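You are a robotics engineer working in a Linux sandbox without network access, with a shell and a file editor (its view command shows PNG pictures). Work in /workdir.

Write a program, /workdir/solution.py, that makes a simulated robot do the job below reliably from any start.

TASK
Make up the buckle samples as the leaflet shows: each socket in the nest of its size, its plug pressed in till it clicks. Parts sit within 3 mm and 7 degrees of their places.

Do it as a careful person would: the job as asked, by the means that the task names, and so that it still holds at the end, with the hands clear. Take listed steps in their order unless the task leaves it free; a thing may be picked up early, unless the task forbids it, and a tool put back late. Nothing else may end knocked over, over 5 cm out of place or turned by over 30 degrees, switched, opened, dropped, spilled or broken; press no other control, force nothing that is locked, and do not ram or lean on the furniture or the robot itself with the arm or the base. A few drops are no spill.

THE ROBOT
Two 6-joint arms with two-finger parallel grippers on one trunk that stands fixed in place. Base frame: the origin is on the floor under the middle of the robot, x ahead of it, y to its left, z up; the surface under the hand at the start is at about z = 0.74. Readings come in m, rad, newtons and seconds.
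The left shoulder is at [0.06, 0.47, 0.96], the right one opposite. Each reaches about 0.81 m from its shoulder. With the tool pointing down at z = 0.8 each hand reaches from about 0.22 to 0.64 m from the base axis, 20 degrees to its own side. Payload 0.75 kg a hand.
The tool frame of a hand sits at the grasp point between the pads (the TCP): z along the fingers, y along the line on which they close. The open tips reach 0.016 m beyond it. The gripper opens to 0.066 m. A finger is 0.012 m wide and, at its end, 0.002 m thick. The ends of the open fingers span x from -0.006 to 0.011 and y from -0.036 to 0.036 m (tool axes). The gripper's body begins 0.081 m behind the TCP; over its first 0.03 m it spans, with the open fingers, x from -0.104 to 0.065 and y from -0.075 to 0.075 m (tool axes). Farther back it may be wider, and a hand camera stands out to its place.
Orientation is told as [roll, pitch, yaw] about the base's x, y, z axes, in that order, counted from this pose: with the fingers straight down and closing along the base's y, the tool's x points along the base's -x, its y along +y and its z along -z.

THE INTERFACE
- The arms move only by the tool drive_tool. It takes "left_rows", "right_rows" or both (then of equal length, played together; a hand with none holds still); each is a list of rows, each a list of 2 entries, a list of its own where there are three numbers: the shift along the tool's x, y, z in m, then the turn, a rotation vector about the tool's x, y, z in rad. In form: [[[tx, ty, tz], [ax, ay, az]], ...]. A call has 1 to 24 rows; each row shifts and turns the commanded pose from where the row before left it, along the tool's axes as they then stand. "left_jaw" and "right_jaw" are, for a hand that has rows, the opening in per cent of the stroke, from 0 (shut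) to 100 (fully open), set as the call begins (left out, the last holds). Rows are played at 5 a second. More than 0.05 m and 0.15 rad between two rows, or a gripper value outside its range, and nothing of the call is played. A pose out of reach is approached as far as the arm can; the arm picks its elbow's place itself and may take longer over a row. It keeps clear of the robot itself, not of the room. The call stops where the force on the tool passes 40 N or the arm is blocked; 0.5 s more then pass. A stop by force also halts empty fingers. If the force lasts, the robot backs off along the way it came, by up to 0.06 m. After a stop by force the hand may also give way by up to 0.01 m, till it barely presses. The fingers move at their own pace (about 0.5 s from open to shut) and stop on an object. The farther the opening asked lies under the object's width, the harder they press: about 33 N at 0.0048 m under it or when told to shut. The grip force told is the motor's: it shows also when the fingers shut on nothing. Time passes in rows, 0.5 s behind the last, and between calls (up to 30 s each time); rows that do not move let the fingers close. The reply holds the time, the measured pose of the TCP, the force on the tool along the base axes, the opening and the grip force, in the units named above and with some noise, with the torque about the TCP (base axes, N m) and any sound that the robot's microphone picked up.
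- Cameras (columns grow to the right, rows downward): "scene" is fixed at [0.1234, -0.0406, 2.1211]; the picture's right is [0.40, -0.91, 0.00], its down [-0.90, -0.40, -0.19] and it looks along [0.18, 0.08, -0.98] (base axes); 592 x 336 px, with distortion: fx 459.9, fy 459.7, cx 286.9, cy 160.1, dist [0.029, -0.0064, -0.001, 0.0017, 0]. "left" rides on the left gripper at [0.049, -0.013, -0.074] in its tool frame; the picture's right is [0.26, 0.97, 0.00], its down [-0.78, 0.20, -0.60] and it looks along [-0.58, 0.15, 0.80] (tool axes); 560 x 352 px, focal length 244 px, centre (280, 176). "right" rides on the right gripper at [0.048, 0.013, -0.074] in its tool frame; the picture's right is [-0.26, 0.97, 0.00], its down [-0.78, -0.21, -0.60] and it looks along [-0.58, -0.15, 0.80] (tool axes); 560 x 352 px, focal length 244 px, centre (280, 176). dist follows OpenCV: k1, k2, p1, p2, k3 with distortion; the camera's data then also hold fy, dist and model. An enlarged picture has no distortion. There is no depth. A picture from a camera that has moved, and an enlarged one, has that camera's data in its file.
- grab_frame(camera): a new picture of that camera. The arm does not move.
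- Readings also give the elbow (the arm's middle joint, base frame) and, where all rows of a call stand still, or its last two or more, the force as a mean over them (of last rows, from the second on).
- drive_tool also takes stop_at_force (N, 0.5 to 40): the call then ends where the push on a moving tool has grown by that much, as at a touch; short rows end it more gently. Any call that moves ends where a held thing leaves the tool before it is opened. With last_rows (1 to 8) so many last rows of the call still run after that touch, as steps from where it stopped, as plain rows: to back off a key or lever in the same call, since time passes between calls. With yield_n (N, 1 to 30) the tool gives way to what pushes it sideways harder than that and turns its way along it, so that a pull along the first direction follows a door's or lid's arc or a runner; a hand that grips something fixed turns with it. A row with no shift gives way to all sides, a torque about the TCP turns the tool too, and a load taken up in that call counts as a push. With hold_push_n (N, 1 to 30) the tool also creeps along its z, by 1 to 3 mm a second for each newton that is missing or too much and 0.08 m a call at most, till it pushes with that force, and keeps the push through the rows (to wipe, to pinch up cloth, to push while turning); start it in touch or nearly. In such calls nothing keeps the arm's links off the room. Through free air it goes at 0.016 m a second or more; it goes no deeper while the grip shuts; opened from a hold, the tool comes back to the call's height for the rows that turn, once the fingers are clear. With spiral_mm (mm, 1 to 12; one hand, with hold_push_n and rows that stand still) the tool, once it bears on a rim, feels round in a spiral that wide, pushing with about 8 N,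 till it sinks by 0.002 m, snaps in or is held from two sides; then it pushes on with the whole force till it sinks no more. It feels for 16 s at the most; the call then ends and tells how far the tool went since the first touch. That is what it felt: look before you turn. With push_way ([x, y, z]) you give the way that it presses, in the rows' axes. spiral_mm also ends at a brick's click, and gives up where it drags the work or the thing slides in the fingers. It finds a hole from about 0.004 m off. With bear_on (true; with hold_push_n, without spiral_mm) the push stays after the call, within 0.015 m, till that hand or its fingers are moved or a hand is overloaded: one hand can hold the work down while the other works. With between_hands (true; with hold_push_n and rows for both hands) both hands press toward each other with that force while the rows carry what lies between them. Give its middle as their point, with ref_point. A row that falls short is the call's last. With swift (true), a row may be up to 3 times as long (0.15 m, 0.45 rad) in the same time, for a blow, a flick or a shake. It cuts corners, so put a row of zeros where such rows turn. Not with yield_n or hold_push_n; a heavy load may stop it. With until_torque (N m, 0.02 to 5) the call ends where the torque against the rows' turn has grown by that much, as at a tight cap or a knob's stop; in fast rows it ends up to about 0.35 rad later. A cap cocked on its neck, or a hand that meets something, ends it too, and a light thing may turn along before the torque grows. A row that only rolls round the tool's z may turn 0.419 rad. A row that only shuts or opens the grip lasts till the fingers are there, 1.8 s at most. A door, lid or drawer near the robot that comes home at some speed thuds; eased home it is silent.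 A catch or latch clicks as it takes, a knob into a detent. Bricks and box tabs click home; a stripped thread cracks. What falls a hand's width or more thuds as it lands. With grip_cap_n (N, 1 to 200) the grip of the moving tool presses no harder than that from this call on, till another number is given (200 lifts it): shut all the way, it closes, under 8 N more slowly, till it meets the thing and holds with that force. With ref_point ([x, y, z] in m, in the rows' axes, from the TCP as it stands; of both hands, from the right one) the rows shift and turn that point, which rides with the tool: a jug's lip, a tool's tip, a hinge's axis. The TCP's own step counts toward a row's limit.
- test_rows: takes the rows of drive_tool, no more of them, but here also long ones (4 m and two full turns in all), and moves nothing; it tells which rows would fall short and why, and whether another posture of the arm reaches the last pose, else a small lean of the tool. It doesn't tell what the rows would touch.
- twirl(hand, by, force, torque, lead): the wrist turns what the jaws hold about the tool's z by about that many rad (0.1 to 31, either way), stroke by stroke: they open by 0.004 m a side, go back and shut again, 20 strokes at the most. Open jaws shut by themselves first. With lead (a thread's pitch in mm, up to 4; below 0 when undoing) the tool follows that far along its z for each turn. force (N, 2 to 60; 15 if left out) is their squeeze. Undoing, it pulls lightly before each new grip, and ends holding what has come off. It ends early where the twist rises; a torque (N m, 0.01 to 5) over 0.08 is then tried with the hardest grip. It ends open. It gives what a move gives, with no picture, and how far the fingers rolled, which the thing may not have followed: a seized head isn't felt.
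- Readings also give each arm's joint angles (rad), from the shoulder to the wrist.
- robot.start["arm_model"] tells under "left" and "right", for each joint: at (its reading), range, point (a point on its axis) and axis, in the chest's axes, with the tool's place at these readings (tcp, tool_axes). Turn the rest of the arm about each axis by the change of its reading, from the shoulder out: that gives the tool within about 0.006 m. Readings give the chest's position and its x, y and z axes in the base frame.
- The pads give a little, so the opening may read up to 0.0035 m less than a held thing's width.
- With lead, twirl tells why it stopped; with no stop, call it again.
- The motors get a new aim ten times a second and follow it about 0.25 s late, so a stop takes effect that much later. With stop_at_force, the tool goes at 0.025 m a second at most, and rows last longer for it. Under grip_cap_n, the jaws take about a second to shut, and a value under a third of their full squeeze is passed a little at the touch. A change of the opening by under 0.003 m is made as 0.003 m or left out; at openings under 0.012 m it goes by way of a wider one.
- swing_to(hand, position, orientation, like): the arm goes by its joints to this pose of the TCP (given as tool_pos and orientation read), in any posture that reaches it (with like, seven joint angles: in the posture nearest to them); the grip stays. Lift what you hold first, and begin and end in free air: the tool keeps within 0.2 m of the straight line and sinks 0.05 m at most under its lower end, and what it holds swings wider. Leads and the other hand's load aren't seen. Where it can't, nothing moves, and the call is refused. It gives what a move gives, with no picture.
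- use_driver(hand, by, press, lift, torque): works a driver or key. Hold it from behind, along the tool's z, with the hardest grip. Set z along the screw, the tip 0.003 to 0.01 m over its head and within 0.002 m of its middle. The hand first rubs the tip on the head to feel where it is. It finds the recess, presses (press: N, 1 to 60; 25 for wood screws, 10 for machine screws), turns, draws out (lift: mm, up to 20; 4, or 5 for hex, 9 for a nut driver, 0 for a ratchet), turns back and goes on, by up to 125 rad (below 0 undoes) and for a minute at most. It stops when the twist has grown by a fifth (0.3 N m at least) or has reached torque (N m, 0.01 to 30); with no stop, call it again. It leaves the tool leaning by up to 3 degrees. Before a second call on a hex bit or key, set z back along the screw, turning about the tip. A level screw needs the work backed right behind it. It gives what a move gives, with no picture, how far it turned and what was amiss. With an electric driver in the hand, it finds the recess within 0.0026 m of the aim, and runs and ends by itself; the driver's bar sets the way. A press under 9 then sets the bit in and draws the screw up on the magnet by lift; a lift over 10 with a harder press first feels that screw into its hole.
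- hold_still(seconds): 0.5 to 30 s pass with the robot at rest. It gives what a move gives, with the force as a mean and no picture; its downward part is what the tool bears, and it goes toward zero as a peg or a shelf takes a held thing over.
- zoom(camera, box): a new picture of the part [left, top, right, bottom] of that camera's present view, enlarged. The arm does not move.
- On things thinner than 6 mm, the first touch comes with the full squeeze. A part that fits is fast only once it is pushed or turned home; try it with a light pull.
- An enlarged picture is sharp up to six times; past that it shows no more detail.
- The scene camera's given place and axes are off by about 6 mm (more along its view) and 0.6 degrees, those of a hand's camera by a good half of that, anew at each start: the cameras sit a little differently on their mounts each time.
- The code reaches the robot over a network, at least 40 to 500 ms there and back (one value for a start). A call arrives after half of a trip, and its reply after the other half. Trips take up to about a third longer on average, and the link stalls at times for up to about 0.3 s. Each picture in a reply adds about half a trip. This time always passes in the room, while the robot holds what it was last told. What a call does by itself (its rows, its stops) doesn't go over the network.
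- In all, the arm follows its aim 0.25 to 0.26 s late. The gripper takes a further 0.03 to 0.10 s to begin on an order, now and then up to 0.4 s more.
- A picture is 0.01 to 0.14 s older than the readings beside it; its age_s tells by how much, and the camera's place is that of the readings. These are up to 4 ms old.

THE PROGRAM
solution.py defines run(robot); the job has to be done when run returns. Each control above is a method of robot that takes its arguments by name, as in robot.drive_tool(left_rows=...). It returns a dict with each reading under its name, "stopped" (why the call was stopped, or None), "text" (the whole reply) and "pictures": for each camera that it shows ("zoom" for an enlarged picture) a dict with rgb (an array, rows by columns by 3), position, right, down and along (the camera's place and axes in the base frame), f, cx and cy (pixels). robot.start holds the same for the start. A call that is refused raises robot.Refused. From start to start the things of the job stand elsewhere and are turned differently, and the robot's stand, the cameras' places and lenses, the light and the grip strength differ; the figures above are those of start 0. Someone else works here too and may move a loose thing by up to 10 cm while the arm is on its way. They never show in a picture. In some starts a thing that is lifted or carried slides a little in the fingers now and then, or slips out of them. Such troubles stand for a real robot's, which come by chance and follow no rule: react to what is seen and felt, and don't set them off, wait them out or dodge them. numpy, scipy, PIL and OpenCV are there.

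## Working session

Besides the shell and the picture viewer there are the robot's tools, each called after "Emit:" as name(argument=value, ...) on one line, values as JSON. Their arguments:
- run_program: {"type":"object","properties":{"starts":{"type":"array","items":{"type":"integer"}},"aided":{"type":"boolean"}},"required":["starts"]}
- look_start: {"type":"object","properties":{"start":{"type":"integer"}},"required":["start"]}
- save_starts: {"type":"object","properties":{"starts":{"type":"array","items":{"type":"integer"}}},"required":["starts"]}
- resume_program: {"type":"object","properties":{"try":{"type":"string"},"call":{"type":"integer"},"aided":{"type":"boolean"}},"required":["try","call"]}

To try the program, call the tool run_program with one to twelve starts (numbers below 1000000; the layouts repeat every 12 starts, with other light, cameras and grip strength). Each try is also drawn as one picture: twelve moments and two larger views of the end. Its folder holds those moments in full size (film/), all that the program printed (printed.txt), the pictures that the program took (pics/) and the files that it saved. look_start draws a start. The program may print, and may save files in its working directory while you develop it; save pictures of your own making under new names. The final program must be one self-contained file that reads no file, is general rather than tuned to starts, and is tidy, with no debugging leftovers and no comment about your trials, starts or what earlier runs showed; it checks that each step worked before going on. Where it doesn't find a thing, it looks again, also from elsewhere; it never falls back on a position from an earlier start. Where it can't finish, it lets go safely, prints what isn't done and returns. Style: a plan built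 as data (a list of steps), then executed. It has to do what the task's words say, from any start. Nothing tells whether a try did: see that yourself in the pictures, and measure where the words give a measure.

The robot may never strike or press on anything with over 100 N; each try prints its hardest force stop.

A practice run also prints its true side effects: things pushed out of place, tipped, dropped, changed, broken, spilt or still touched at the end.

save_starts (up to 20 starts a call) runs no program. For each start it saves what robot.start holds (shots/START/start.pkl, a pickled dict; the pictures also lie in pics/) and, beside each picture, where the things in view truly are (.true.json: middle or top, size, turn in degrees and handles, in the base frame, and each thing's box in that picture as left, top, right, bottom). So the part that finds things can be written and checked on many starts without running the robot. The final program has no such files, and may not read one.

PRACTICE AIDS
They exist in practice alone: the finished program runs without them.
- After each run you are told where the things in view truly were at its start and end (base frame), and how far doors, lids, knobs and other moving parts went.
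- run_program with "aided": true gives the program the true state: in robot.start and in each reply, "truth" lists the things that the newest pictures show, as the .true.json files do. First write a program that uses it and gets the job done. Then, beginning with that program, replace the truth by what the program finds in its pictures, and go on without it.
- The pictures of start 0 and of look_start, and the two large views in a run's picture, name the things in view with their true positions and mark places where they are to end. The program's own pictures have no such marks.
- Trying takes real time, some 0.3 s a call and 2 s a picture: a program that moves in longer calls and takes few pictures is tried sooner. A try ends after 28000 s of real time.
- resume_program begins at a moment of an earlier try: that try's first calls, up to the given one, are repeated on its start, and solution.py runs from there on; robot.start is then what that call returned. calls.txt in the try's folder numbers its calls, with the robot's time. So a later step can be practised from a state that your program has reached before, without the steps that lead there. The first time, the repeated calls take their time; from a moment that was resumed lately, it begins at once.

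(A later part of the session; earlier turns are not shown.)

```bash
cd /workdir; cat src/d_arm.py src/e_world.py src/g_travel.py
```

```text
# ------------------------------------------------------------------ the arms

UPPER_ARM, FOREARM, WRIST, BEND = 0.30585, 0.3, 0.19976, 0.1959
JOINT_LOW = np.array([-3.0, -1.7, 0.63, -3.0, 0.12, -3.0])
JOINT_HIGH = np.array([3.0, 1.21, 3.0, 3.0, 2.15, 3.0])
SAG = np.array([0.0, 0.020, 0.011, 0.0, 0.0, 0.0])
SLACK = np.array([0.004, 0.012, 0.007, 0.002, 0.002, 0.002])
STIFFNESS = np.array([84.0, 262.0, 228.0, 58.0, 106.0, 40.0])
TRUST = np.array([0.7, 0.7, 0.7, 0.4, 0.4, 0.4])
TOOL_DOWN = np.diag([-1.0, 1.0, -1.0])
FULL_OPENING = 66 * MM
PAD = np.array([2.9, 0.0, 16.0]) * MM


class Setback(Exception):
    """A step did not work as planned."""


class Arm:
    """One arm: its kinematics, what it was last told and what it last reported."""

    def __init__(self, robot, hand):
        self.robot, self.hand = robot, hand
        self.side = 1.0 if hand == "right" else -1.0
        self.signs = np.array([self.side, 1, 1, self.side, 1, self.side])
        self.shoulder = np.add(robot.start["chest position"], robot.start["arm_model"][hand]["point"][1]).round(3)
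        self.offsets = np.zeros(6)
        self.held, self.clicked = None, False
        self.read(robot.start)
        self.command = self.joints.copy()
        self.mount = inv(self.forward(self.joints)) @ camera_pose(robot.start["pictures"][hand])
        self.focus = robot.start["pictures"][hand]["f"]

    @property
    def angles(self):
        """The best guess of the true joint angles."""
        return self.joints + self.offsets

    @property
    def tool(self):
        return self.forward(self.angles)

    def links(self, q):
        """Elbow, wrist and the frames behind each joint, for joint angles or a stack of them."""
        q = np.moveaxis(np.asarray(q, float), -1, 0)
        turret = rot(2, q[0])
        forearm = turret @ rot(1, q[1] + q[2])
        rolled = forearm @ rot(2, q[3])
        elbow = self.shoulder + UPPER_ARM * (turret @ rot(1, q[1] + BEND))[..., 2]
        return elbow, elbow + FOREARM * forearm[..., 2], (turret, forearm, rolled, rolled @ rot(1, q[4]) @ rot(2, q[5]))

    def forward(self, q):
        _, wrist, frames = self.links(q)
        T = np.zeros(wrist.shape[:-1] + (4, 4))
        T[..., :3, :3], T[..., :3, 3], T[..., 3, 3] = frames[3], wrist + WRIST * frames[3][..., 2], 1
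        return T

    def inverse(self, T):
        """Joint angles for a tool pose or a stack of them; not a number where it is out of reach."""
        wrist = T[..., :3, 3] - WRIST * T[..., :3, 2] - self.shoulder
        out = np.hypot(wrist[..., 0], wrist[..., 1])
        cosine = (np.sum(wrist ** 2, axis=-1) - UPPER_ARM ** 2 - FOREARM ** 2) / (2 * UPPER_ARM * FOREARM)
        fold = np.arccos(np.where(np.abs(cosine) <= 1, cosine, np.nan))
        pitch = np.arctan2(out, wrist[..., 2]) - np.arctan2(FOREARM * np.sin(fold), UPPER_ARM + FOREARM * np.cos(fold))
        turn = np.arctan2(wrist[..., 1], wrist[..., 0])
        M = np.swapaxes(rot(2, turn) @ rot(1, pitch + fold), -1, -2) @ T[..., :3, :3]
        return np.stack([turn, pitch - BEND, fold + BEND, np.arctan2(M[..., 1, 2], M[..., 0, 2]),
                         np.arccos(np.clip(M[..., 2, 2], -1, 1)), np.arctan2(M[..., 2, 1], -M[..., 2, 0])], axis=-1)

    def jacobian(self, q):
        """Steps of the tool, in its own axes, for steps of the joints."""
        elbow, wrist, (turret, forearm, rolled, tool) = self.links(q)
        axes = np.array([UP, turret[:, 1], turret[:, 1], forearm[:, 2], rolled[:, 1], tool[:, 2]])
        levers = wrist + WRIST * tool[:, 2] - np.array([self.shoulder, self.shoulder, elbow, wrist, wrist, wrist])
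        return np.c_[np.cross(axes, levers) @ tool, axes @ tool].T

    def read(self, reply):
        """Take in a reply; the joint angles are refined with the finer reading of the tool's pose."""
        self.reply = reply
        self.clicked |= any(sound in reply["text"].partition("heard")[2] for sound in ("snap", "click"))
        self.opening = reply[self.hand + "_grip_width"]
        q = np.delete(reply[self.hand + "_joint angles"], 2) * self.signs
        turn = Rotation.from_euler("xyz", reply[self.hand + "_orientation"]).as_matrix()
        miss = pose_step(inv(self.forward(q)) @ pose(turn @ TOOL_DOWN, reply[self.hand + "_tool_pos"]))
        J, weight = self.jacobian(q), np.array([25, 25, 25, 1, 1, 1])
        self.joints = q + np.linalg.solve(np.eye(6) + (J.T * weight) @ J, (J.T * weight) @ miss)

    def lost_hold(self):
        return self.opening < 3 * MM or "left the tool" in (self.reply.get("stopped") or "")

    def allows(self, angles):
        with np.errstate(invalid="ignore"):
            q = angles - self.offsets
            return np.all((q >= JOINT_LOW) & (q <= JOINT_HIGH), axis=-1)

    def play(self, commands, **options):
        """Send joint commands as rows."""
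        if not np.all(np.isfinite(commands)):
            raise Setback(f"the {self.hand} arm cannot reach so far")
        ends = np.vstack([self.command, commands])
        counts = [int(max(np.divide(gap(*self.forward(pair)), (0.045, 0.14)))) + 1 for pair in zip(ends, ends[1:])]
        commands = np.vstack([np.linspace(a, b, count + 1)[1:] for a, b, count in zip(ends, ends[1:], counts)])
        for first in range(0, len(commands), 24):
            poses = self.forward(np.vstack([self.command, commands[first:first + 24]]))
            steps = [pose_step(inv(A) @ B) for A, B in zip(poses, poses[1:])]
            rows = [[step[:3].tolist(), step[3:].tolist()] for step in steps]
            self.read(self.robot.drive_tool(**{self.hand + "_rows": rows}, **options))
            self.command = np.array(commands[first:first + 24][-1])
            if self.reply["stopped"]:
                self.command = self.joints.copy()
                raise Setback(f"the {self.hand} arm was stopped: {self.reply['stopped'].partition('(the')[0]}")

    def give(self, force):
        """How far the joints give way when the pads push with a force along the base axes."""
        local = np.asarray(force) @ self.tool[:3, :3]
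        return np.concatenate([local, np.cross(PAD, local)], axis=-1) @ self.jacobian(self.angles) / STIFFNESS

    def follow(self, path, free=True, forces=None, **options):
        """Move through joint angles, pushing with a force in each. Each joint is led by its friction;
        in free air the arm's rest shows where its command really lies."""
        path = np.vstack([self.angles, path]) - self.offsets
        commands, way = [], np.zeros(6)
        for before, after in zip(path, path[1:]):
            way = np.where(np.abs(after - before) > 1e-4, np.clip((after - before) / 0.001, -1, 1), way)
            lead = np.where(way != 0, way * SLACK, np.clip(self.command + SAG - path[0], -1.5 * SLACK, 1.5 * SLACK))
            commands.append(after - SAG + lead)
        if forces is not None:
            commands, free = commands + self.give(forces), False
        commands = list(np.minimum(commands, JOINT_HIGH + 0.025))
        self.play(commands + commands[-1:], **options)
        if free:
            middle = self.joints - SAG
            sure = (np.abs(self.joints - path[0]) > 0.003) & (np.abs(way) == 1)
            told = np.where(sure, middle + way * SLACK, np.clip(self.command, middle - 1.3 * SLACK, middle + 1.3 * SLACK))
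            self.command = self.command + TRUST * (told - self.command)

    def line(self, goals, step):
        """Joint angles along straight lines through tool poses."""
        poses = [self.tool]
        for goal in goals:
            distance, angle = gap(poses[-1], goal)
            count = int(max(distance / step, angle / 0.06)) + 1
            poses += [blend(poses[-1], goal, (k + 1) / count) for k in range(count)]
        path = self.inverse(np.array(poses[1:]))
        if not np.all(np.abs(np.diff(np.vstack([self.angles, path]), axis=0)) < 0.6):
            raise Setback(f"the {self.hand} arm cannot reach so far")
        return path

    def glide(self, *goals, step=8 * MM, **options):
        self.follow(self.line(goals, step), **options)

    def home_in(self, goal, point, limits, tries):
        """Correct the tool until a point of it lies within limits along the axes of a frame on it."""
        for _ in range(tries):
            if np.all(np.abs(pose_step(inv(goal @ point) @ self.tool @ point)) <= limits):
                break
            self.glide(goal)

    def jaws(self, opening):
        """The option that sets the jaws as a move begins."""
        return {self.hand + "_jaw": float(np.clip(100 * opening / FULL_OPENING, 0, 100))}

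    def set_jaws(self, opening, rows=3):
        self.play([self.command] * rows, **self.jaws(opening))

    def ease(self, force):
        """Take back a push, but for a small force."""
        rest = self.joints - SAG + self.give(force)
        self.play([self.command + share * (rest - self.command) for share in (0.25, 0.5, 0.75, 1)])

    def swing(self, q):
        """Go to joint angles by an absolute command."""
        T = self.forward(q)
        self.read(self.robot.swing_to(
            hand=self.hand, position=T[:3, 3].tolist(), like=np.insert(q * self.signs, 2, 0).tolist(),
            orientation=Rotation.from_matrix(T[:3, :3] @ TOOL_DOWN).as_euler("xyz").tolist()))
        self.command = np.array(q)

    def look(self, box):
        """An enlarged picture from the hand's camera, placed in the tool's axes."""
        reply = self.robot.zoom(camera=self.hand, box=[int(v) for v in box])
        return View(reply["pictures"]["zoom"], self.mount)


# ------------------------------------------------------------------ things, and what the hands' cameras tell about them

OFFSET_SPREAD = np.array([0.012, 0.012, 0.015, 0.04, 0.02, 0.05])
HAND_PICTURE = np.array([560, 352])


class Thing:
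    """Something on the table, with its pose and the covariance of that pose in its own axes."""

    def __init__(self, name, shape):
        self.name, self.shape = name, shape
        self.colour, self.kind = name.split()[0], name.split()[-1]
        self.pose, self.doubt = None, None

    @property
    def centre(self):
        return self.pose[:3, 3]

    @property
    def corners(self):
        return apply(self.pose, self.shape.corners)

    def box(self, frame):
        """The thing's bounding box as a solid in the axes of a frame."""
        half = self.shape.size / 2
        return np.c_[np.vstack([np.eye(3), -np.eye(3)]), -np.r_[half, half]] @ inv(self.pose) @ frame


def doubt_about(T, frame, shift_mm, turn_deg):
    """Covariance of a pose in its own axes, when it may shift and turn so much about a frame."""
    back = adjoint(inv(T) @ frame)
    return back @ spread(shift_mm, turn_deg) @ back.T


def level_doubt(T, shift_mm, turn_deg, height_mm=0.3, tilt_deg=0.1):
    """Covariance of the pose of a thing that rests on something level."""
    return doubt_about(T, pose(p=T[:3, 3]), [shift_mm, shift_mm, height_mm], [tilt_deg, tilt_deg, turn_deg])


class Grip(namedtuple("Grip", "part pose grasp")):
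    """A part in a hand: its pose in the tool's axes, and the grasp that was meant."""


class Surveyor:
    """Learns the errors of the arms' joint readings, and the fixture's pose, from what the hands see."""

    def __init__(self, arms, fixture):
        self.arms, self.fixture = list(arms), fixture
        self.cov = np.diag(np.r_[OFFSET_SPREAD, OFFSET_SPREAD, np.zeros(6)] ** 2)
        self.cov[12:, 12:] = fixture.doubt
        self.last = {arm: arm.joints for arm in self.arms}

    def leverage(self, arm, angles, thing):
        """Where the thing should be in the tool's axes, how that depends on the unknowns, and its covariance."""
        first = 6 * self.arms.index(arm)
        seen = inv(arm.forward(angles)) @ thing.pose
        back = adjoint(inv(seen))
        H = np.zeros((6, 18))
        H[:, first:first + 6] = -back @ arm.jacobian(angles)
        own = thing.doubt
        if thing is self.fixture:
            H[:, 12:], own = np.eye(6), 0
        return seen, H, H @ self.cov @ H.T + back @ spread(0.7, 0.25) @ back.T + own

    def expect(self, arm, thing):
        """The same for the arm as it stands; its errors wander a little as it moves."""
        own = 6 * self.arms.index(arm) + np.arange(6)
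        self.cov[own, own] += min(1.0, np.linalg.norm(arm.joints - self.last[arm])) * 0.002 ** 2
        self.last[arm] = arm.joints
        return self.leverage(arm, arm.angles, thing)

    def pin_fixture(self):
        """From here on everything is reckoned from the fixture as it now stands."""
        self.cov = self.cov - self.cov[:, 12:] @ np.linalg.solve(self.cov[12:, 12:], self.cov[12:])

    def learn(self, expected, fit):
        seen, H, S = expected
        gain = self.cov @ H.T @ inv(S)
        step = gain @ pose_step(inv(seen) @ fit.pose)
        self.cov = self.cov - gain @ (S - fit.cov) @ gain.T
        for k, arm in enumerate(self.arms):
            arm.offsets = arm.offsets + step[6 * k:6 * k + 6]
        self.fixture.pose = self.fixture.pose @ step_pose(step[12:])


def picture_box(arm, points, border):
    """The part of the hand camera's picture that holds points given in the tool's axes."""
    local = apply(inv(arm.mount), points)
    depth = np.maximum(local[:, 2:], 0.03)
    pixels, extra = HAND_PICTURE / 2 + arm.focus * local[:, :2] / depth, arm.focus * border / depth
    low, high = (pixels - extra).min(axis=0), (pixels + extra).max(axis=0)
    half = HAND_PICTURE / 2 * np.clip(np.max((high - low) / HAND_PICTURE), 0.2, 1)
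    middle = np.clip((low + high) / 2, half, HAND_PICTURE - half)
    return np.r_[middle - half, middle + half].round()


def calibrate_mount(arm):
    """Find where the camera really sits by fitting the open fingers to its picture; tells whether that worked."""
    view, fingers, doubt = arm.look([140, 70, 420, 246]), fingers_shape(arm.opening / MM), spread(3.5, 0.35)
    fits = [fit_pose(fingers, [view], pose(p=arm.mount[:3, 2] * depth), np.eye(4), doubt, (), (24, 16, 10, 6, 4, 3, 2, 1.5))
            for depth in (-8 * MM, 0, 8 * MM)]
    fit = max(fits + [search_pose(fingers, [view], np.eye(4), doubt)], key=lambda fit: fit.score)
    if fit.score > 0.85:
        arm.mount = inv(fit.pose) @ arm.mount
    return fit.score > 0.85


# ------------------------------------------------------------------ getting about

SAFE_Z = 0.836
TRUNK_FRONT, TRUNK_TOP = 0.195, 0.865


def dip(poses, points):
    """How far points riding on poses lie under the height at which they pass over everything."""
    x, z = (poses[..., k, :3] @ points.T + poses[..., k, 3:] for k in (0, 2))
    return np.max(np.interp(x, (TRUNK_FRONT, TRUNK_FRONT + 0.03), (TRUNK_TOP + 0.01, SAFE_Z)) - z, axis=-1).clip(0)


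def outline_of(arm, coarse):
    """Points on the hand and on what it holds, with the room that each should have."""
    points, room = hand_points(round(arm.opening, 3), coarse)
    if arm.held:
        skin = apply(arm.held.pose, box_skin(np.outer(arm.held.part.shape.size / MM, (-0.5, 0.5)), 15) * MM)
        points, room = np.vstack([points, skin]), np.r_[room, np.full(len(skin), MM)]
    return points, room


def raised(arm, T):
    """A pose above T, drawn in towards the shoulder as far as need be, with the hand over all loose things."""
    rise = dip(T, outline_of(arm, True)[0])
    inward = unit((arm.shoulder - T[:3, 3]) * [1, 1, 0])
    for share in (0, 0.15, 0.3, 0.6, 1.0):
        above = shifted(T, rise * (UP + share * inward))
        if arm.inverse(above)[2] > min(0.72, arm.inverse(T)[2]) - 1e-6:
            break
    return above


def arch(arm, start, end):
    """Joint angles from one posture to another, lifted wherever the hand would dip."""
    points = outline_of(arm, True)[0]
    count = int(max(np.abs(end - start).max() / 0.11, gap(arm.forward(start), arm.forward(end))[0] / 0.03,
                    np.abs(end - start)[[0, 3, 5]].sum() / 0.13, np.abs(end - start)[[1, 2, 4]].sum() / 0.13)) + 2
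    path = start + np.outer(np.arange(1, count + 1) / count, end - start)
    for _ in range(3):
        poses = arm.forward(path)
        reach = np.linalg.norm(poses[:, :2, 3] - arm.shoulder[:2], axis=1)
        path[:-1, 1] -= (dip(poses, points) / reach.clip(0.25))[:-1]
    return path


def home_angles(arm):
    return np.array([arm.side * 1.57, -0.5, 2.0, 0, 1.64, 0])


def travel(arm, end, things, **options):
    """Go over the top of everything to a posture that lies high enough itself."""
    if not np.all(np.isfinite(end)):
        raise Setback(f"the {arm.hand} arm cannot reach so far")
    if dip(arm.tool, outline_of(arm, True)[0]) > 0.008:
        arm.glide(raised(arm, arm.tool), step=0.015)
    start = arm.angles
    middle = np.array([(start[0] + end[0]) / 2, 0.2, 1.7, (start[3] + end[3]) / 2, 1.2, (start[5] + end[5]) / 2])
    paths = [arch(arm, start, end), np.vstack([arch(arm, start, middle), arch(arm, middle, end)])]
    tall = [thing for thing in things if thing.pose is not None and thing.kind == "leaflet"]
    points, room = outline_of(arm, False)
    arm.follow(max(paths, key=lambda path: min(0.01, room_left(arm.forward(path), points, room, tall))), **options)


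def sees(arm, tools, point):
    """Whether the hand's camera has a point well inside its picture."""
    local = (inv(tools @ arm.mount) @ np.append(point, 1))[..., :3]
    return np.all(np.abs(local[..., :2]) * arm.focus < (HAND_PICTURE / 2 - 45) * local[..., 2:], axis=-1)


def lookout(arm, tool, point, things):
    """A high pose from which the camera sees a point and the hand can come down to a tool pose."""
    points, room = outline_of(arm, False)
    upright = np.cross(tool[:3, 2], -UP)
    found = []
    for share, back in product((0, 0.2, 0.4, 0.6, 0.8), (0.0, 0.02, 0.04, 0.06, 0.09, 0.12)):
        turn = Rotation.from_rotvec(share * upright).as_matrix()
        T = pose(turn, point - turn @ point) @ tool @ pose(p=(0, 0, -back))
        T = shifted(T, UP * dip(T, points))
        way = np.array([blend(T, tool, k / 5) for k in range(6)])
        q = arm.inverse(way)
        if np.all(arm.allows(q)) and np.abs(np.diff(q, axis=0)).max() < 0.5:
            distance, angle = gap(T, tool)
            found.append((distance + 0.1 * angle + (not sees(arm, T, point)) + 0.3 * max(0, 0.4 - q[:, 4].min())
                          + 0.3 * max(0, 0.75 - q[0, 2]), way))
    found.sort(key=lambda item: item[0])
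    clear = (way[0] for _, way in found if room_left(way[:-1], points, room, things) > 0)
    return next(clear, raised(arm, tool))
```

```bash
cd /workdir; cat src/f_plan.py src/h_survey.py
```

```text
# ------------------------------------------------------------------ room for the hand

HAND_BOXES = (((-20, 29), (-75, 75), (-97, -70)), ((29, 66), (-25, 25), (-95, -68)),
              ((-117, 15), (-25, 25), (-135, -93)), ((-30, 30), (-30, 30), (-220, -135)))


def box_skin(box, spacing):
    grid = np.array(list(product(*(np.linspace(a, b, 2 + int((b - a) / spacing)) for a, b in box))))
    return grid[np.any((grid == np.min(box, axis=1)) | (grid == np.max(box, axis=1)), axis=1)]


HAND_BODY = np.vstack([box_skin(box, spacing) for box, spacing in zip(HAND_BOXES, (13, 13, 16, 40))])


@lru_cache(maxsize=None)
def hand_points(opening, coarse=False):
    """Points on the hand, in the tool's axes, and the room that each should have."""
    backs = (0, 66) if coarse else np.arange(0, 80, 6)
    points = []
    for side, outer, back in product((-1, 1), (0, 1), backs):
        far, near = (finger_corner(side, near, outer, min(back, 60), opening / MM) for near in (0, 1))
        near[0] += np.clip(back - 48, 0, 14) * 0.65
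        points += list(np.linspace(far, near, 2 if coarse else 2 + back // 16) - [0, 0, max(back - 60, 0)])
    body = np.vstack([box_corners(*box) for box in HAND_BOXES]) if coarse else HAND_BODY
    points = np.vstack([points, body]) * MM
    return points, 0.8 * MM + 0.05 * (PAD[2] - points[:, 2])


def box_distance(points, thing):
    outside = np.abs(apply(inv(thing.pose), points)) - thing.shape.size / 2
    return np.linalg.norm(outside.clip(0), axis=-1) + outside.max(axis=-1).clip(None, 0)


def room_left(poses, points, room, things):
    """The least distance, beyond the room wanted, from points riding on poses to the things."""
    cloud = np.einsum("nij,pj->npi", poses[:, :3, :3], points) + poses[:, None, :3, 3]
    low, high = cloud.min(axis=(0, 1)), cloud.max(axis=(0, 1))
    least = np.inf
    for thing in things:
        corners = thing.corners
        if np.all(corners.max(axis=0) > low - 0.03) and np.all(corners.min(axis=0) < high + 0.03):
            least = min(least, np.min(box_distance(cloud, thing) - room))
    return least


def lowest(poses, points):
    return np.min(poses[..., 2, :3] @ points.T, axis=-1) + poses[..., 2, 3]


# ------------------------------------------------------------------ choosing grasps

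Grasp = namedtuple("Grasp", "pose width cost final")
Pick = namedtuple("Pick", "arm grasp opening cost slid", defaults=[None])
HALF_TURN = pose(rot(2, np.pi))
RISE = 0.045
SLIDE_OPENING, SLIDE_TURNS = 8 * MM, np.array([0, -35, 35]) * DEG
FACE_COST, DETOUR_COST, SLIDE_COST = 0.3, 2.0, 6.0


def grasps_of(part):
    """Ways to hold a part, as tool poses in its axes. Only the final ones serve to put it in its place."""
    size, plug = part.shape.size, part.kind == "plug"
    x, y, z = size / 2
    spots = [(0, (0, 0, z - (12 if plug else 5) * MM), 0.0, True), (1, (0, 0, z - 10 * MM), FACE_COST, True),
             (1, (x - 6 * MM, 0, z - 6 * MM), 1.5, False), (1, (6 * MM - x, 0, z - 6 * MM), 1.5, False),
             (2, (0, 0, 0), 3.0, False)]
    if plug:
        spots += [(2, (side * (x - 5 * MM) / 2, 0, 0), 3.3, False) for side in (-1, 1)]
    else:
        spots += [(0, (0, 0, 11 * MM - z), 1.0, False), (1, (0, 0, 13 * MM - z), 1.0, False)]
    grasps = []
    for (axis, spot, cost, final), angle, flip in product(spots, np.arange(0, 360, 5) * DEG, (-1, 1)):
        closing, along = np.eye(3)[axis] * flip, rot(axis, angle) @ np.eye(3)[axis - 1]
        R = np.c_[np.cross(closing, along), closing, along]
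        depth = 3 * MM
        if abs(along[1]) > 0.45:
            depth = min(depth, (y - 1.3 * MM - 4.9 * MM * abs(R[1, 0])) / abs(along[1]))
        if axis == 2 or along @ unit(np.array(spot)) < 0.88:
            grasps.append(Grasp(pose(R, spot + along * depth - R @ PAD), size[axis], cost, final and along[2] < 0.3))
    return grasps


def skewed(grasp, part, angle):
    """The grasp turned about the vertical, for parts that are hard to get at."""
    spot = apply(grasp.pose, PAD)
    turn = Rotation.from_rotvec(part.pose[2, :3] * angle).as_matrix()
    width = grasp.width / np.cos(angle) + 14 * MM * abs(np.tan(angle))
    return Grasp(pose(turn, spot - turn @ spot) @ grasp.pose, width, grasp.cost + 1.5 + 6 * abs(angle), False)


def fingertips(point, heading, lean):
    """The tool pose that sets the fingertips side by side on a point."""
    R = rot(2, heading) @ rot(1, lean) @ TOOL_DOWN
    return pose(R, point - R @ (PAD + (4.9 * MM * np.clip(-6 * lean, -1, 1), 0, 0)))


def strain(arm, tools, exact=False):
    """How awkward tool poses are for the arm: infinite if it cannot be there, above them and behind them."""
    points, room = hand_points(FULL_OPENING, coarse=True)
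    cost = np.full(len(tools), np.inf)
    able = np.all(tools[:, 2, :3] @ points.T + tools[:, 2, 3:] - room > TABLE_Z, axis=1)
    tools = tools[able]
    q = arm.inverse(np.array([tools, shifted(tools, RISE * UP), tools @ pose(p=(0, 0, -0.04))]))
    with np.errstate(invalid="ignore"):
        steady = np.all(np.abs(q - q[0]) < 1.2, axis=(0, 2))
        stretch = (300 * (0.85 - q[0, :, 2]).clip(0) ** 3 + 25 * (0.55 - q[:, :, 4].min(axis=0)).clip(0) ** 2
                   + 200 * (q[0, :, 1] - 1.11).clip(0) ** 2)
        load = (2 if exact else 1) * stretch + 0.1 * q[0, :, 3] ** 2 + 0.05 * q[0, :, 5] ** 2 + 1 + tools[:, 2, 2]
    cost[able] = np.where(arm.allows(q).all(axis=0) & steady, load, np.inf)
    return cost


def crowding(tool, opening, things):
    """Cost of the things around the hand at a pose, on its way in and on its way up."""
    poses = [tool @ pose(p=(0, 0, -back)) for back in (0, 0.02, 0.04)] + [shifted(tool, RISE * UP / 2)]
    left = room_left(np.array(poses), *hand_points(round(opening, 3)), things)
    return np.inf if left < 0 else 200 * max(0.0, 0.005 - left)


def entry(tool, width, things):
    """The best opening with which to reach in for a part, and its cost."""
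    opening = min(FULL_OPENING, width + 12 * MM)
    cost = crowding(tool, opening, things) + 200 * (width + 12 * MM - opening)
    if cost > 1 and opening > width + 8 * MM:
        cost, opening = min((cost, opening), (crowding(tool, width + 6 * MM, things) + 1.2, width + 6 * MM))
    return opening, cost if opening > width + 4 * MM else np.inf


def spare_places(part, things):
    """Poses on free bits of the table in which a part can wait for another grasp, with their costs."""
    spots = np.array(list(product(np.arange(0.26, 0.47, 0.04), np.arange(-0.28, 0.37, 0.04), [TABLE_Z + 0.005])))
    free = np.min([box_distance(spots, thing) for thing in things], axis=0)
    order = [k for k in np.argsort(np.hypot(spots[:, 0] - 0.34, spots[:, 1]) - 2 * free.clip(0, 0.09))
             if free[k] > np.linalg.norm(part.shape.size[::2]) / 2 + 0.012][:36]
    stances = [(rot(0, side * np.pi / 2), part.shape.size[1], 1.0) for side in (-1, 1)]
    if part.kind == "socket":
        stances += [(np.eye(3), part.shape.size[2], 0.0), (rot(1, np.pi / 2), part.shape.size[0], 2.0)]
    places = [(pose(rot(2, yaw * DEG) @ R, (*spots[k, :2], TABLE_Z + height / 2)), cost + 20 * max(0, 0.09 - free[k]))
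              for k in order for R, height, cost in stances for yaw in range(0, 360, 15)]
    return np.array([T for T, _ in places]), np.array([cost for _, cost in places])


class Planner:
    """Chooses how to take a part to its goal among the other things, by way of a spare place if need be."""

    def __init__(self, arms, part, goal, things, failed=()):
        self.arms, self.part, self.goal, self.failed = arms, part, goal, failed
        self.things = [thing for thing in things if thing is not part and thing.pose is not None]
        self.grasps = grasps_of(part)
        self.finals = [(arm, grasp, self.ending(arm, grasp.pose, grasp.width)[0] + self.price(arm, grasp))
                       for arm in arms for grasp in self.grasps if grasp.final]
        self.finals = [final for final in self.finals if np.isfinite(final[2])]
        self.places = None

    def price(self, arm, grasp):
        """A grasp costs more for each like it that has failed."""
        axes = np.abs(grasp.pose[:3, 1:3])
        return grasp.cost + sum(np.exp(-np.sum((axes - np.abs(old.grasp.pose[:3, 1:3])) ** 2) / 0.1)
                                for old in self.failed if old.arm is arm)

    def ending(self, arm, hold, width):
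        """Cost of bringing the part to its goal with the tool at a pose in the part's axes, and which way round."""
        goals = np.array([self.goal, self.goal @ HALF_TURN])
        costs = strain(arm, goals @ hold, exact=True)
        for k in np.flatnonzero(np.isfinite(costs)):
            costs[k] += 2 * max(crowding(goals[k] @ hold, min(FULL_OPENING, width + more), self.things)
                                for more in (-MM, 6 * MM))
        return costs.min(), goals[np.argmin(costs)]

    def direct(self, T, limit=np.inf):
        """The best pick with which the part goes from a pose straight to its goal."""
        best = Pick(None, None, None, limit)
        for arm in self.arms:
            finals = [final for final in self.finals if final[0] is arm]
            holds = np.array([grasp.pose for _, grasp, _ in finals]).reshape(-1, 4, 4)
            costs = strain(arm, T @ holds) + [cost for *_, cost in finals]
            for k in np.argsort(costs)[:40]:
                if costs[k] < best.cost:
                    opening, cost = entry(T @ holds[k], finals[k][1].width, self.things)
                    if costs[k] + cost < best.cost:
                        best = Pick(arm, finals[k][1], opening, costs[k] + cost)
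        return best

    def parking(self, arm, hold, width, tries=40):
        """Cost of the best spare place for the part when held so, the way on from there included, and the pose
        in which to let it go. If it cannot be laid flat it is set down on one end, tilted as little as will do."""
        if self.places is None:
            self.places, extra = spare_places(self.part, self.things)
            onward = [strain(other, self.places @ grasp.pose) + cost for other, grasp, cost in self.finals]
            self.extra, self.onward = extra, np.min(onward + [np.full(len(extra), 12.0)], axis=0)
            self.checked = {}
        best = np.inf, None
        for tilt in (0, 15, -15, 30, -30, 50, -50, 90, -90):
            if 0.08 * abs(tilt) + self.onward.min() >= best[0]:
                break
            poses = self.places @ pose(rot(0, tilt * DEG))
            poses = shifted(poses, np.outer(TABLE_Z - lowest(poses, self.part.shape.corners), UP))
            own = strain(arm, poses @ hold) + self.extra + 0.08 * abs(tilt)
            own[(tilt != 0) & (np.abs(self.places[:, 2, 1]) < 0.5)] = np.inf
            for k in np.argsort(own + self.onward)[:tries]:
                if own[k] + self.onward[k] < best[0]:
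                    cost = own[k] + crowding(poses[k] @ hold, min(FULL_OPENING, width + 10 * MM), self.things)
                    if cost + self.onward[k] < best[0]:
                        if k not in self.checked:
                            self.checked[k] = self.direct(self.places[k], 12.0).cost
                        best = min(best, (cost + self.checked[k], poses[k]), key=lambda item: item[0])
        return best

    def fetch(self, limit=np.inf):
        """The best pick with which the part goes to a spare place."""
        grasps = self.grasps + [skewed(grasp, self.part, angle * DEG) for grasp in self.grasps
                                for angle in (-30, -20, -10, 10, 20, 30) if abs(grasp.pose[2, 1]) < 0.5]
        tools = self.part.pose @ np.array([grasp.pose for grasp in grasps])
        costs = np.array([strain(arm, tools) + [self.price(arm, grasp) for grasp in grasps] for arm in self.arms])
        least = min([cost for *_, cost in self.finals] + [12.0])
        best, tried = Pick(None, None, None, limit), 0
        for a, k in zip(*np.unravel_index(np.argsort(costs, axis=None), costs.shape)):
            if costs[a, k] + least >= best.cost or tried > (25 if best.arm else 150):
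                break
            opening, cost = entry(tools[k], grasps[k].width, self.things)
            if costs[a, k] + cost + least < best.cost:
                if room_left(tools[k:k + 1], *hand_points(round(opening, 3)), [self.part]) > -1.5 * MM:
                    tried += 1
                    cost += costs[a, k] + self.parking(self.arms[a], grasps[k].pose, grasps[k].width, 20)[0]
                    if cost < best.cost:
                        best = Pick(self.arms[a], grasps[k], opening, cost)
        return best

    def ease(self, T, limit):
        """What it would cost to grip the part at a pose, if that is less than a limit."""
        tools = T @ np.array([grasp.pose for grasp in self.grasps])
        costs = np.min([strain(arm, tools) for arm in self.arms], axis=0) + [grasp.cost for grasp in self.grasps]
        for k in np.argsort(costs)[:8]:
            if costs[k] < limit:
                limit = min(limit, costs[k] + entry(tools[k], self.grasps[k].width, self.things)[1])
        return limit

    def touches(self, point, opening):
        """Picks that set the fingertips on a point on top of the part, with heading and lean, cheapest first."""
        angles = np.array(list(product(range(0, 360, 10), range(-60, 61, 5)))) * DEG
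        tools = np.array([fingertips(point, *pair) for pair in angles])
        grasps = [Grasp(hold, opening, 0.0, False) for hold in inv(self.part.pose) @ tools]
        found = []
        for arm in self.arms:
            costs = strain(arm, tools) + [self.price(arm, grasp) for grasp in grasps]
            found += [(Pick(arm, grasps[k], opening, costs[k] + crowding(tools[k], opening, self.things)), *angles[k])
                      for k in np.argsort(costs)[:80] if np.isfinite(costs[k])]
        return sorted((item for item in found if np.isfinite(item[0].cost)), key=lambda item: item[0].cost)

    def slide(self, limit):
        """The best way to slide a part that lies flat on the table to where it is easier to grip."""
        part, best, ways = self.part, Pick(None, None, None, limit), []
        if abs(part.pose[2, 1]) < 0.95 or part.centre[2] > TABLE_Z + 0.012 or limit < 0:
            return best
        spot = apply(part.pose, part.shape.size / 2 * (0, np.sign(part.pose[2, 1]), 1) - (0, 0, 13 * MM))
        skin = apply(part.pose, box_skin(np.outer(part.shape.size / MM, (-0.5, 0.5)), 15) * MM) - spot
        room = min(4 * MM, room_left(pose(p=spot)[None], skin, MM, self.things))
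        shares = np.linspace(0, 1, 5)
        for distance, way, turn in product((0.03, 0.055, 0.08, 0.11), np.arange(0, 360, 15) * DEG, SLIDE_TURNS):
            path = np.array([pose(rot(2, turn * share), spot + rot(2, way)[:, 0] * distance * share) for share in shares])
            if room_left(path, skin, room, self.things) > 0 and path[-1, 0, 3] > AREA[0, 0] + 0.05:
                cost = self.ease(path[-1] @ shifted(part.pose, -spot), limit) + 10 * distance + abs(turn)
                ways.append((cost, path, turn))
        touches = self.touches(spot, SLIDE_OPENING)[:10]
        for cost, path, turn in sorted(ways, key=lambda item: item[0])[:30]:
            for (pick, heading, lean), upright in product(touches, (0, 0.3, 0.6)):
                tools = np.array([fingertips(T[:3, 3], heading + turn * share, lean * (1 - upright * share))
                                  for T, share in zip(path, shares)])
                total = cost + max(pick.cost, strain(pick.arm, tools).max())
                if total < best.cost:
                    total += max(crowding(tool, pick.opening, self.things) for tool in tools[1:])
                    best = min(best, pick._replace(cost=total, slid=tools[1:]), key=lambda item: item.cost)
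        return best

    def detour(self, limit=np.inf):
        """The best pick that takes the part to a handier spot; its arm is None if there is none."""
        best = self.fetch(limit - DETOUR_COST)
        best = best._replace(grasp=best.arm and best.grasp._replace(final=False), cost=best.cost + DETOUR_COST)
        slide = self.slide(min(best.cost, 20) - SLIDE_COST)
        return slide._replace(cost=slide.cost + SLIDE_COST) if slide.arm else best

    def pick(self):
        """The best pick of all; its arm is None if there is none."""
        direct = self.direct(self.part.pose)
        detour = self.detour(direct.cost)
        return detour if detour.arm else direct


# ------------------------------------------------------------------ the view from above

AREA = np.array([[0.19, 0.80], [-0.58, 0.62]])
GRAIN, LEVEL = 1.0 * MM, 0.76
HUES = {"red": (-22, 30), "wood": (-68, -22), "green": (-150, -68), "blue": (70, 175)}
PLUG_STANDS_OUT = 28 * MM
LEAFLET_LEAN = 30 * DEG


def lens(f, centre):
    return np.array([[f, 0, centre[0]], [0, f, centre[1]], [0, 0, 1]])


def tiled_pictures(robot, camera):
    """A camera's whole picture, then enlarged tiles of it that cover the work area."""
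    size = np.array(robot.start["pictures"][camera]["rgb"].shape[1::-1])
    pictures = [robot.zoom(camera=camera, box=[0, 0, *size.tolist()])["pictures"]["zoom"]]
    whole = View(pictures[0], camera_pose(pictures[0]))
    pixels = whole.project(list(product(*(np.linspace(*span, 25) for span in AREA), [LEVEL])))[0]
    pixels = pixels[whole.contains(pixels)]
    tile = np.round(size * np.clip(GRAIN * whole.f / (whole.T[2, 3] - LEVEL), 0.2, 1))

    def starts(values, axis):
        low, high = values.min(), max(values.min(), values.max() - tile[axis])
        count = int(np.ceil((high - low) / (0.95 * tile[axis]) - 0.15)) + 1
        return np.unique(np.linspace(low, high, count).clip(0, size[axis] - tile[axis]).round())

    for top in starts(pixels[:, 1], 1):
        for left in starts(pixels[np.abs(pixels[:, 1] - top - tile[1] / 2) <= tile[1] / 2, 0], 0):
            box = [int(v) for v in (left, top, left + tile[0], top + tile[1])]
            pictures.append(robot.zoom(camera=camera, box=box)["pictures"]["zoom"])
    return pictures


def against_mat(image, shown):
    """Logarithm of a picture's colours over the mat's, which is fitted as a smooth surface."""
    logs = np.log(image + 4)
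    v, u = np.mgrid[-1:1:len(image[::12]) * 1j, -1:1:len(image[0, ::12]) * 1j]
    terms = np.dstack([u ** 0, u, v, u * u, u * v, v * v])
    mat = np.median(logs[shown][::29], axis=0)
    for limit in (0.25, 0.15, 0.12):
        off = logs[::12, ::12] - mat
        near = shown[::12, ::12] & (np.abs(off).max(axis=2) < limit) & (np.ptp(off, axis=2) < 0.1)
        mat = terms @ np.linalg.lstsq(terms[near], logs[::12, ::12][near], rcond=None)[0]
    return logs - cv2.resize(np.float32(mat), image.shape[1::-1])


class Overview(View):
    """Pictures from one place joined into one that looks straight down, with its colours sorted."""

    def __init__(self, pictures, correction):
        eye = (correction @ camera_pose(pictures[0]))[:3, 3]
        f, centre = (eye[2] - LEVEL) / GRAIN, (AREA[::-1, 1] - eye[1::-1]) / GRAIN
        down, size = np.array([[0, -1, 0], [-1, 0, 0], [0, 0, -1.0]]), np.diff(AREA)[::-1, 0] / GRAIN
        whole = joined = None
        for picture in pictures:
            H = (lens(picture["f"], (picture["cx"] - 0.5, picture["cy"] - 0.5))
                 @ (correction @ camera_pose(picture))[:3, :3].T @ down @ inv(lens(f, centre)))
            layer = cv2.warpPerspective(cv2.cvtColor(picture["rgb"], cv2.COLOR_RGB2RGBA), H,
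                                        size.round().astype(int), flags=cv2.INTER_LINEAR | cv2.WARP_INVERSE_MAP)
            inside, layer = layer[..., 3] == 255, layer[..., :3]
            if whole is None:
                whole, joined, shown = layer, layer.copy(), inside
            elif inside.any():
                gain = np.median((whole[inside][::13] + 1.0) / (layer[inside][::13] + 1.0), axis=0)
                joined[inside] = (layer[inside] * gain).clip(0, 255)
        joined[~shown] = np.median(joined[shown][::29], axis=0)
        super().__init__(dict(rgb=joined, f=f, cx=centre[0] + 0.5, cy=centre[1] + 0.5), pose(down, eye))
        red, green, blue = np.moveaxis(against_mat(self.smooth, shown), 2, 0)
        warm, cold, light = red - green, blue - green, (red + green + blue) / 3
        vivid, hue = np.hypot(warm, cold) > 0.25, np.arctan2(cold, warm) / DEG
        self.masks = {name: vivid & (hue > low) & (hue <= high) for name, (low, high) in HUES.items()}
        self.masks["black"] = ~vivid & (light < -0.55)
        self.masks["white"] = shown & ~vivid & (light >= -0.55) & (2 * warm - cold + 0.5 * light.clip(0) > 0.19)
        self.dark = self.masks["black"] | (light < -0.7)

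    def on_level(self, pixels, z):
        rays = self.ray(pixels)
        return self.T[:3, 3] + rays * (z - self.T[2, 3]) / rays[..., 2:]

    def blobs(self, mask, least, most, close=3):
        """Outlines of the patches of a mask whose area in square millimetres is within bounds, largest first."""
        mask = cv2.morphologyEx(mask.astype(np.uint8), cv2.MORPH_OPEN, np.ones((2, 2), np.uint8))
        mask = cv2.morphologyEx(mask, cv2.MORPH_CLOSE, np.ones((close, close), np.uint8))
        outlines = cv2.findContours(mask, cv2.RETR_EXTERNAL, cv2.CHAIN_APPROX_SIMPLE)[0]
        return sorted((o for o in outlines if least < cv2.contourArea(o) * (GRAIN / MM) ** 2 < most),
                      key=cv2.contourArea, reverse=True)

    def silhouette(self, shape, T, floor=TABLE_Z, border=5):
        """Mask of what stands out over a floor, and the pixel at its upper left."""
        hulls = [self.project(np.maximum(apply(T, hull), (-9, -9, floor)))[0] for hull in shape.hulls]
        corner = np.floor(np.vstack(hulls).min(axis=0)).astype(int) - border
        mask = np.zeros(np.ceil(np.vstack(hulls).max(axis=0) - corner + border).astype(int)[::-1], np.uint8)
        for hull in hulls:
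            cv2.fillConvexPoly(mask, cv2.convexHull(np.int32((hull - corner) * 8)), 1, shift=3)
        return mask, corner

    def paint(self, colour, unknown):
        """Votes of the pixels for a thing of this colour: for one that covers them, and for one next to them."""
        own = np.float32(self.masks[colour] & ~unknown)
        votes = np.where(unknown, 0, np.maximum(2 * own - 1, 1.4 * self.dark - 1))
        return np.dstack([votes, -0.6 * own]).astype(np.float32)

    def match(self, votes, shape, T, floor, slide):
        """How well a shape covers its colour when slid by up to so many pixels, and the slid pose."""
        mask, corner = self.silhouette(shape, T, floor)
        kernel = np.float32(np.dstack([mask, cv2.dilate(mask, np.ones((9, 9), np.uint8)) - mask]) / mask.sum())
        rows, columns = (np.arange(corner[k] - slide, corner[k] + mask.shape[1 - k] + slide)
                         .clip(0, self.size[k] - 1) for k in (1, 0))
        _, best, _, at = cv2.minMaxLoc(cv2.matchTemplate(votes[np.ix_(rows, columns)], kernel, cv2.TM_CCORR))
        pixel = self.project(T[:3, 3])[0] + at - slide
        return best, pose(T[:3, :3], self.on_level(pixel, T[2, 3]))

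    def covered_by(self, clouds, grow):
        """Mask of convex bodies, each given by points."""
        mask = np.zeros(self.rgb.shape[:2], np.uint8)
        for cloud in clouds:
            cv2.fillConvexPoly(mask, cv2.convexHull(np.int32(self.project(cloud)[0].round())), 1)
        return cv2.dilate(mask, np.ones((2 * grow + 1,) * 2, np.uint8)) > 0


def find_block(view, shape, colour, height_mm=0.3):
    """Fits of a block to the large patches of its colour, best first."""
    votes, fits = view.paint(colour, np.zeros(view.rgb.shape[:2], bool)), []
    area = shape.size[0] * shape.size[1] / MM ** 2
    for outline in view.blobs(view.masks[colour], 0.5 * area, 3 * area):
        middle = view.on_level(cv2.minAreaRect(outline)[0], TABLE_Z + shape.size[2] / 2)
        sides = np.diff(cv2.boxPoints(cv2.minAreaRect(outline)), axis=0)
        along = max(sides, key=np.linalg.norm)
        cover, T = max((view.match(votes, shape, pose(rot(2, np.arctan2(*along) + turn * DEG), middle), TABLE_Z, 50)
                        for turn in range(-16, 17, 4)), key=lambda item: item[0])
        if cover > 0.3:
            fit = max((search_pose(shape, [view], U, level_doubt(U, 2, 2, height_mm), tries=4, keep=1)
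                       for U in (T, T @ HALF_TURN)), key=lambda fit: fit.score)
            fits.append(fit._replace(score=fit.score + cover))
    return sorted(fits, key=lambda fit: -fit.score)


def find_leaflet(view, leaflet, fixture):
    """Stand the leaflet on the near edge of the largest white patch, and tell what it covers."""
    covered = np.zeros(view.rgb.shape[:2], np.uint8)
    for outline in view.blobs(view.masks["white"] & ~view.covered_by([fixture.corners], 4), 6000, np.inf, 9)[:1]:
        cv2.fillConvexPoly(covered, cv2.convexHull(outline), 1)
        corners = view.on_level(cv2.convexHull(outline)[:, 0], TABLE_Z)
        a, b = max(zip(corners, np.roll(corners, 1, axis=0)),
                   key=lambda ends: abs(ends[0][1] - ends[1][1]) * (max(ends[0][0], ends[1][0]) < AREA[0, 1] - 0.02))
        along = (a - b) * np.sign(a[1] - b[1])
        foot = pose(rot(2, np.arctan2(-along[0], along[1])) @ rot(1, LEAFLET_LEAN), (a + b) / 2)
        if leaflet.pose is None:
            leaflet.pose = foot @ pose(p=leaflet.shape.size * (0.5, 0, 0.5))
    return covered > 0


def stances(part, view, pixel, blocks):
    """Ways in which a part may rest at a pixel: its poses, the height of its floor and how unusual each is."""
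    flat, on_edge, upside_down = rot(0, np.pi / 2), rot(1, np.pi / 2), rot(0, np.pi)
    ways = [(flat, 360, 0.0), (on_edge, 360, 0.25), (upside_down, 180, 0.3), (np.eye(3), 180, 0.0)]
    for R, turns, unusual in ways:
        height = np.abs(R[2]) @ part.shape.size
        floor, base = TABLE_Z, None
        for block in blocks:
            top = TABLE_Z + block.shape.size[2]
            spot = view.on_level(pixel, top + min(height, PLUG_STANDS_OUT) / 2)
            if box_distance(np.r_[spot[:2], top - 0.008], block) < -0.004:
                floor, base = top, block.name
        z = floor + height / 2
        if part.kind == "plug" and R[2, 2] > 0.9:
            if base != "plug holder":
                continue
            z = floor + PLUG_STANDS_OUT - height / 2
        elif base:
            unusual += 0.1
        for yaw in range(0, turns, 12):
            yield pose(rot(2, yaw * DEG) @ R, view.on_level(pixel, z)), floor, unusual


def find_parts(view, parts, blocks, unknown, least):
    """Give each of the parts, which share a colour, the pose on a patch of its own that fits best."""
    votes, found = view.paint(parts[0].colour, unknown), []
    for outline in view.blobs(view.masks[parts[0].colour] & ~unknown, 90, 7000, 5)[:6]:
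        if not view.contains(outline[:, 0]).all():
            continue
        pixel = np.array(cv2.minAreaRect(outline)[0])
        slide = 10 + int(np.sqrt(cv2.contourArea(outline)) / 3)
        for part in parts:
            matches = [(*view.match(votes, part.shape, T, floor, slide), floor, unusual)
                       for T, floor, unusual in stances(part, view, pixel, blocks)]
            tried = []
            for cover, T, floor, unusual in sorted(matches, key=lambda item: item[3] - item[0]):
                if cover > 0.05 and len(tried) < 8 and all(gap(T, U)[1] > 20 * DEG for U in tried):
                    tried.append(T)
                    fit = fit_pose(part.shape, [view], T, T, level_doubt(T, 2, 6), floor_cover(floor), (2, 1.5, 1.2))
                    cover = view.match(votes, part.shape, fit.pose, floor, 1)[0]
                    found.append((cover + fit.score - unusual, part, fit.pose))
    taken = []
    for merit, part, T in sorted(found, key=lambda item: -item[0]):
        if merit > least and part.pose is None and all(gap(T, U)[0] > 0.02 for U in taken):
            part.pose = T
            part.doubt = level_doubt(T, 3, 5, 0.5, 0.2 if T[2, 3] < 0.77 else 1) if merit > 0.97 else level_doubt(T, 4, 12, 4, 12)
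            taken.append(T)


def floor_cover(floor):
    """Everything under a level, as a solid that hides."""
    return [np.array([[0, 0, 1, 0.002 - floor]])]
```

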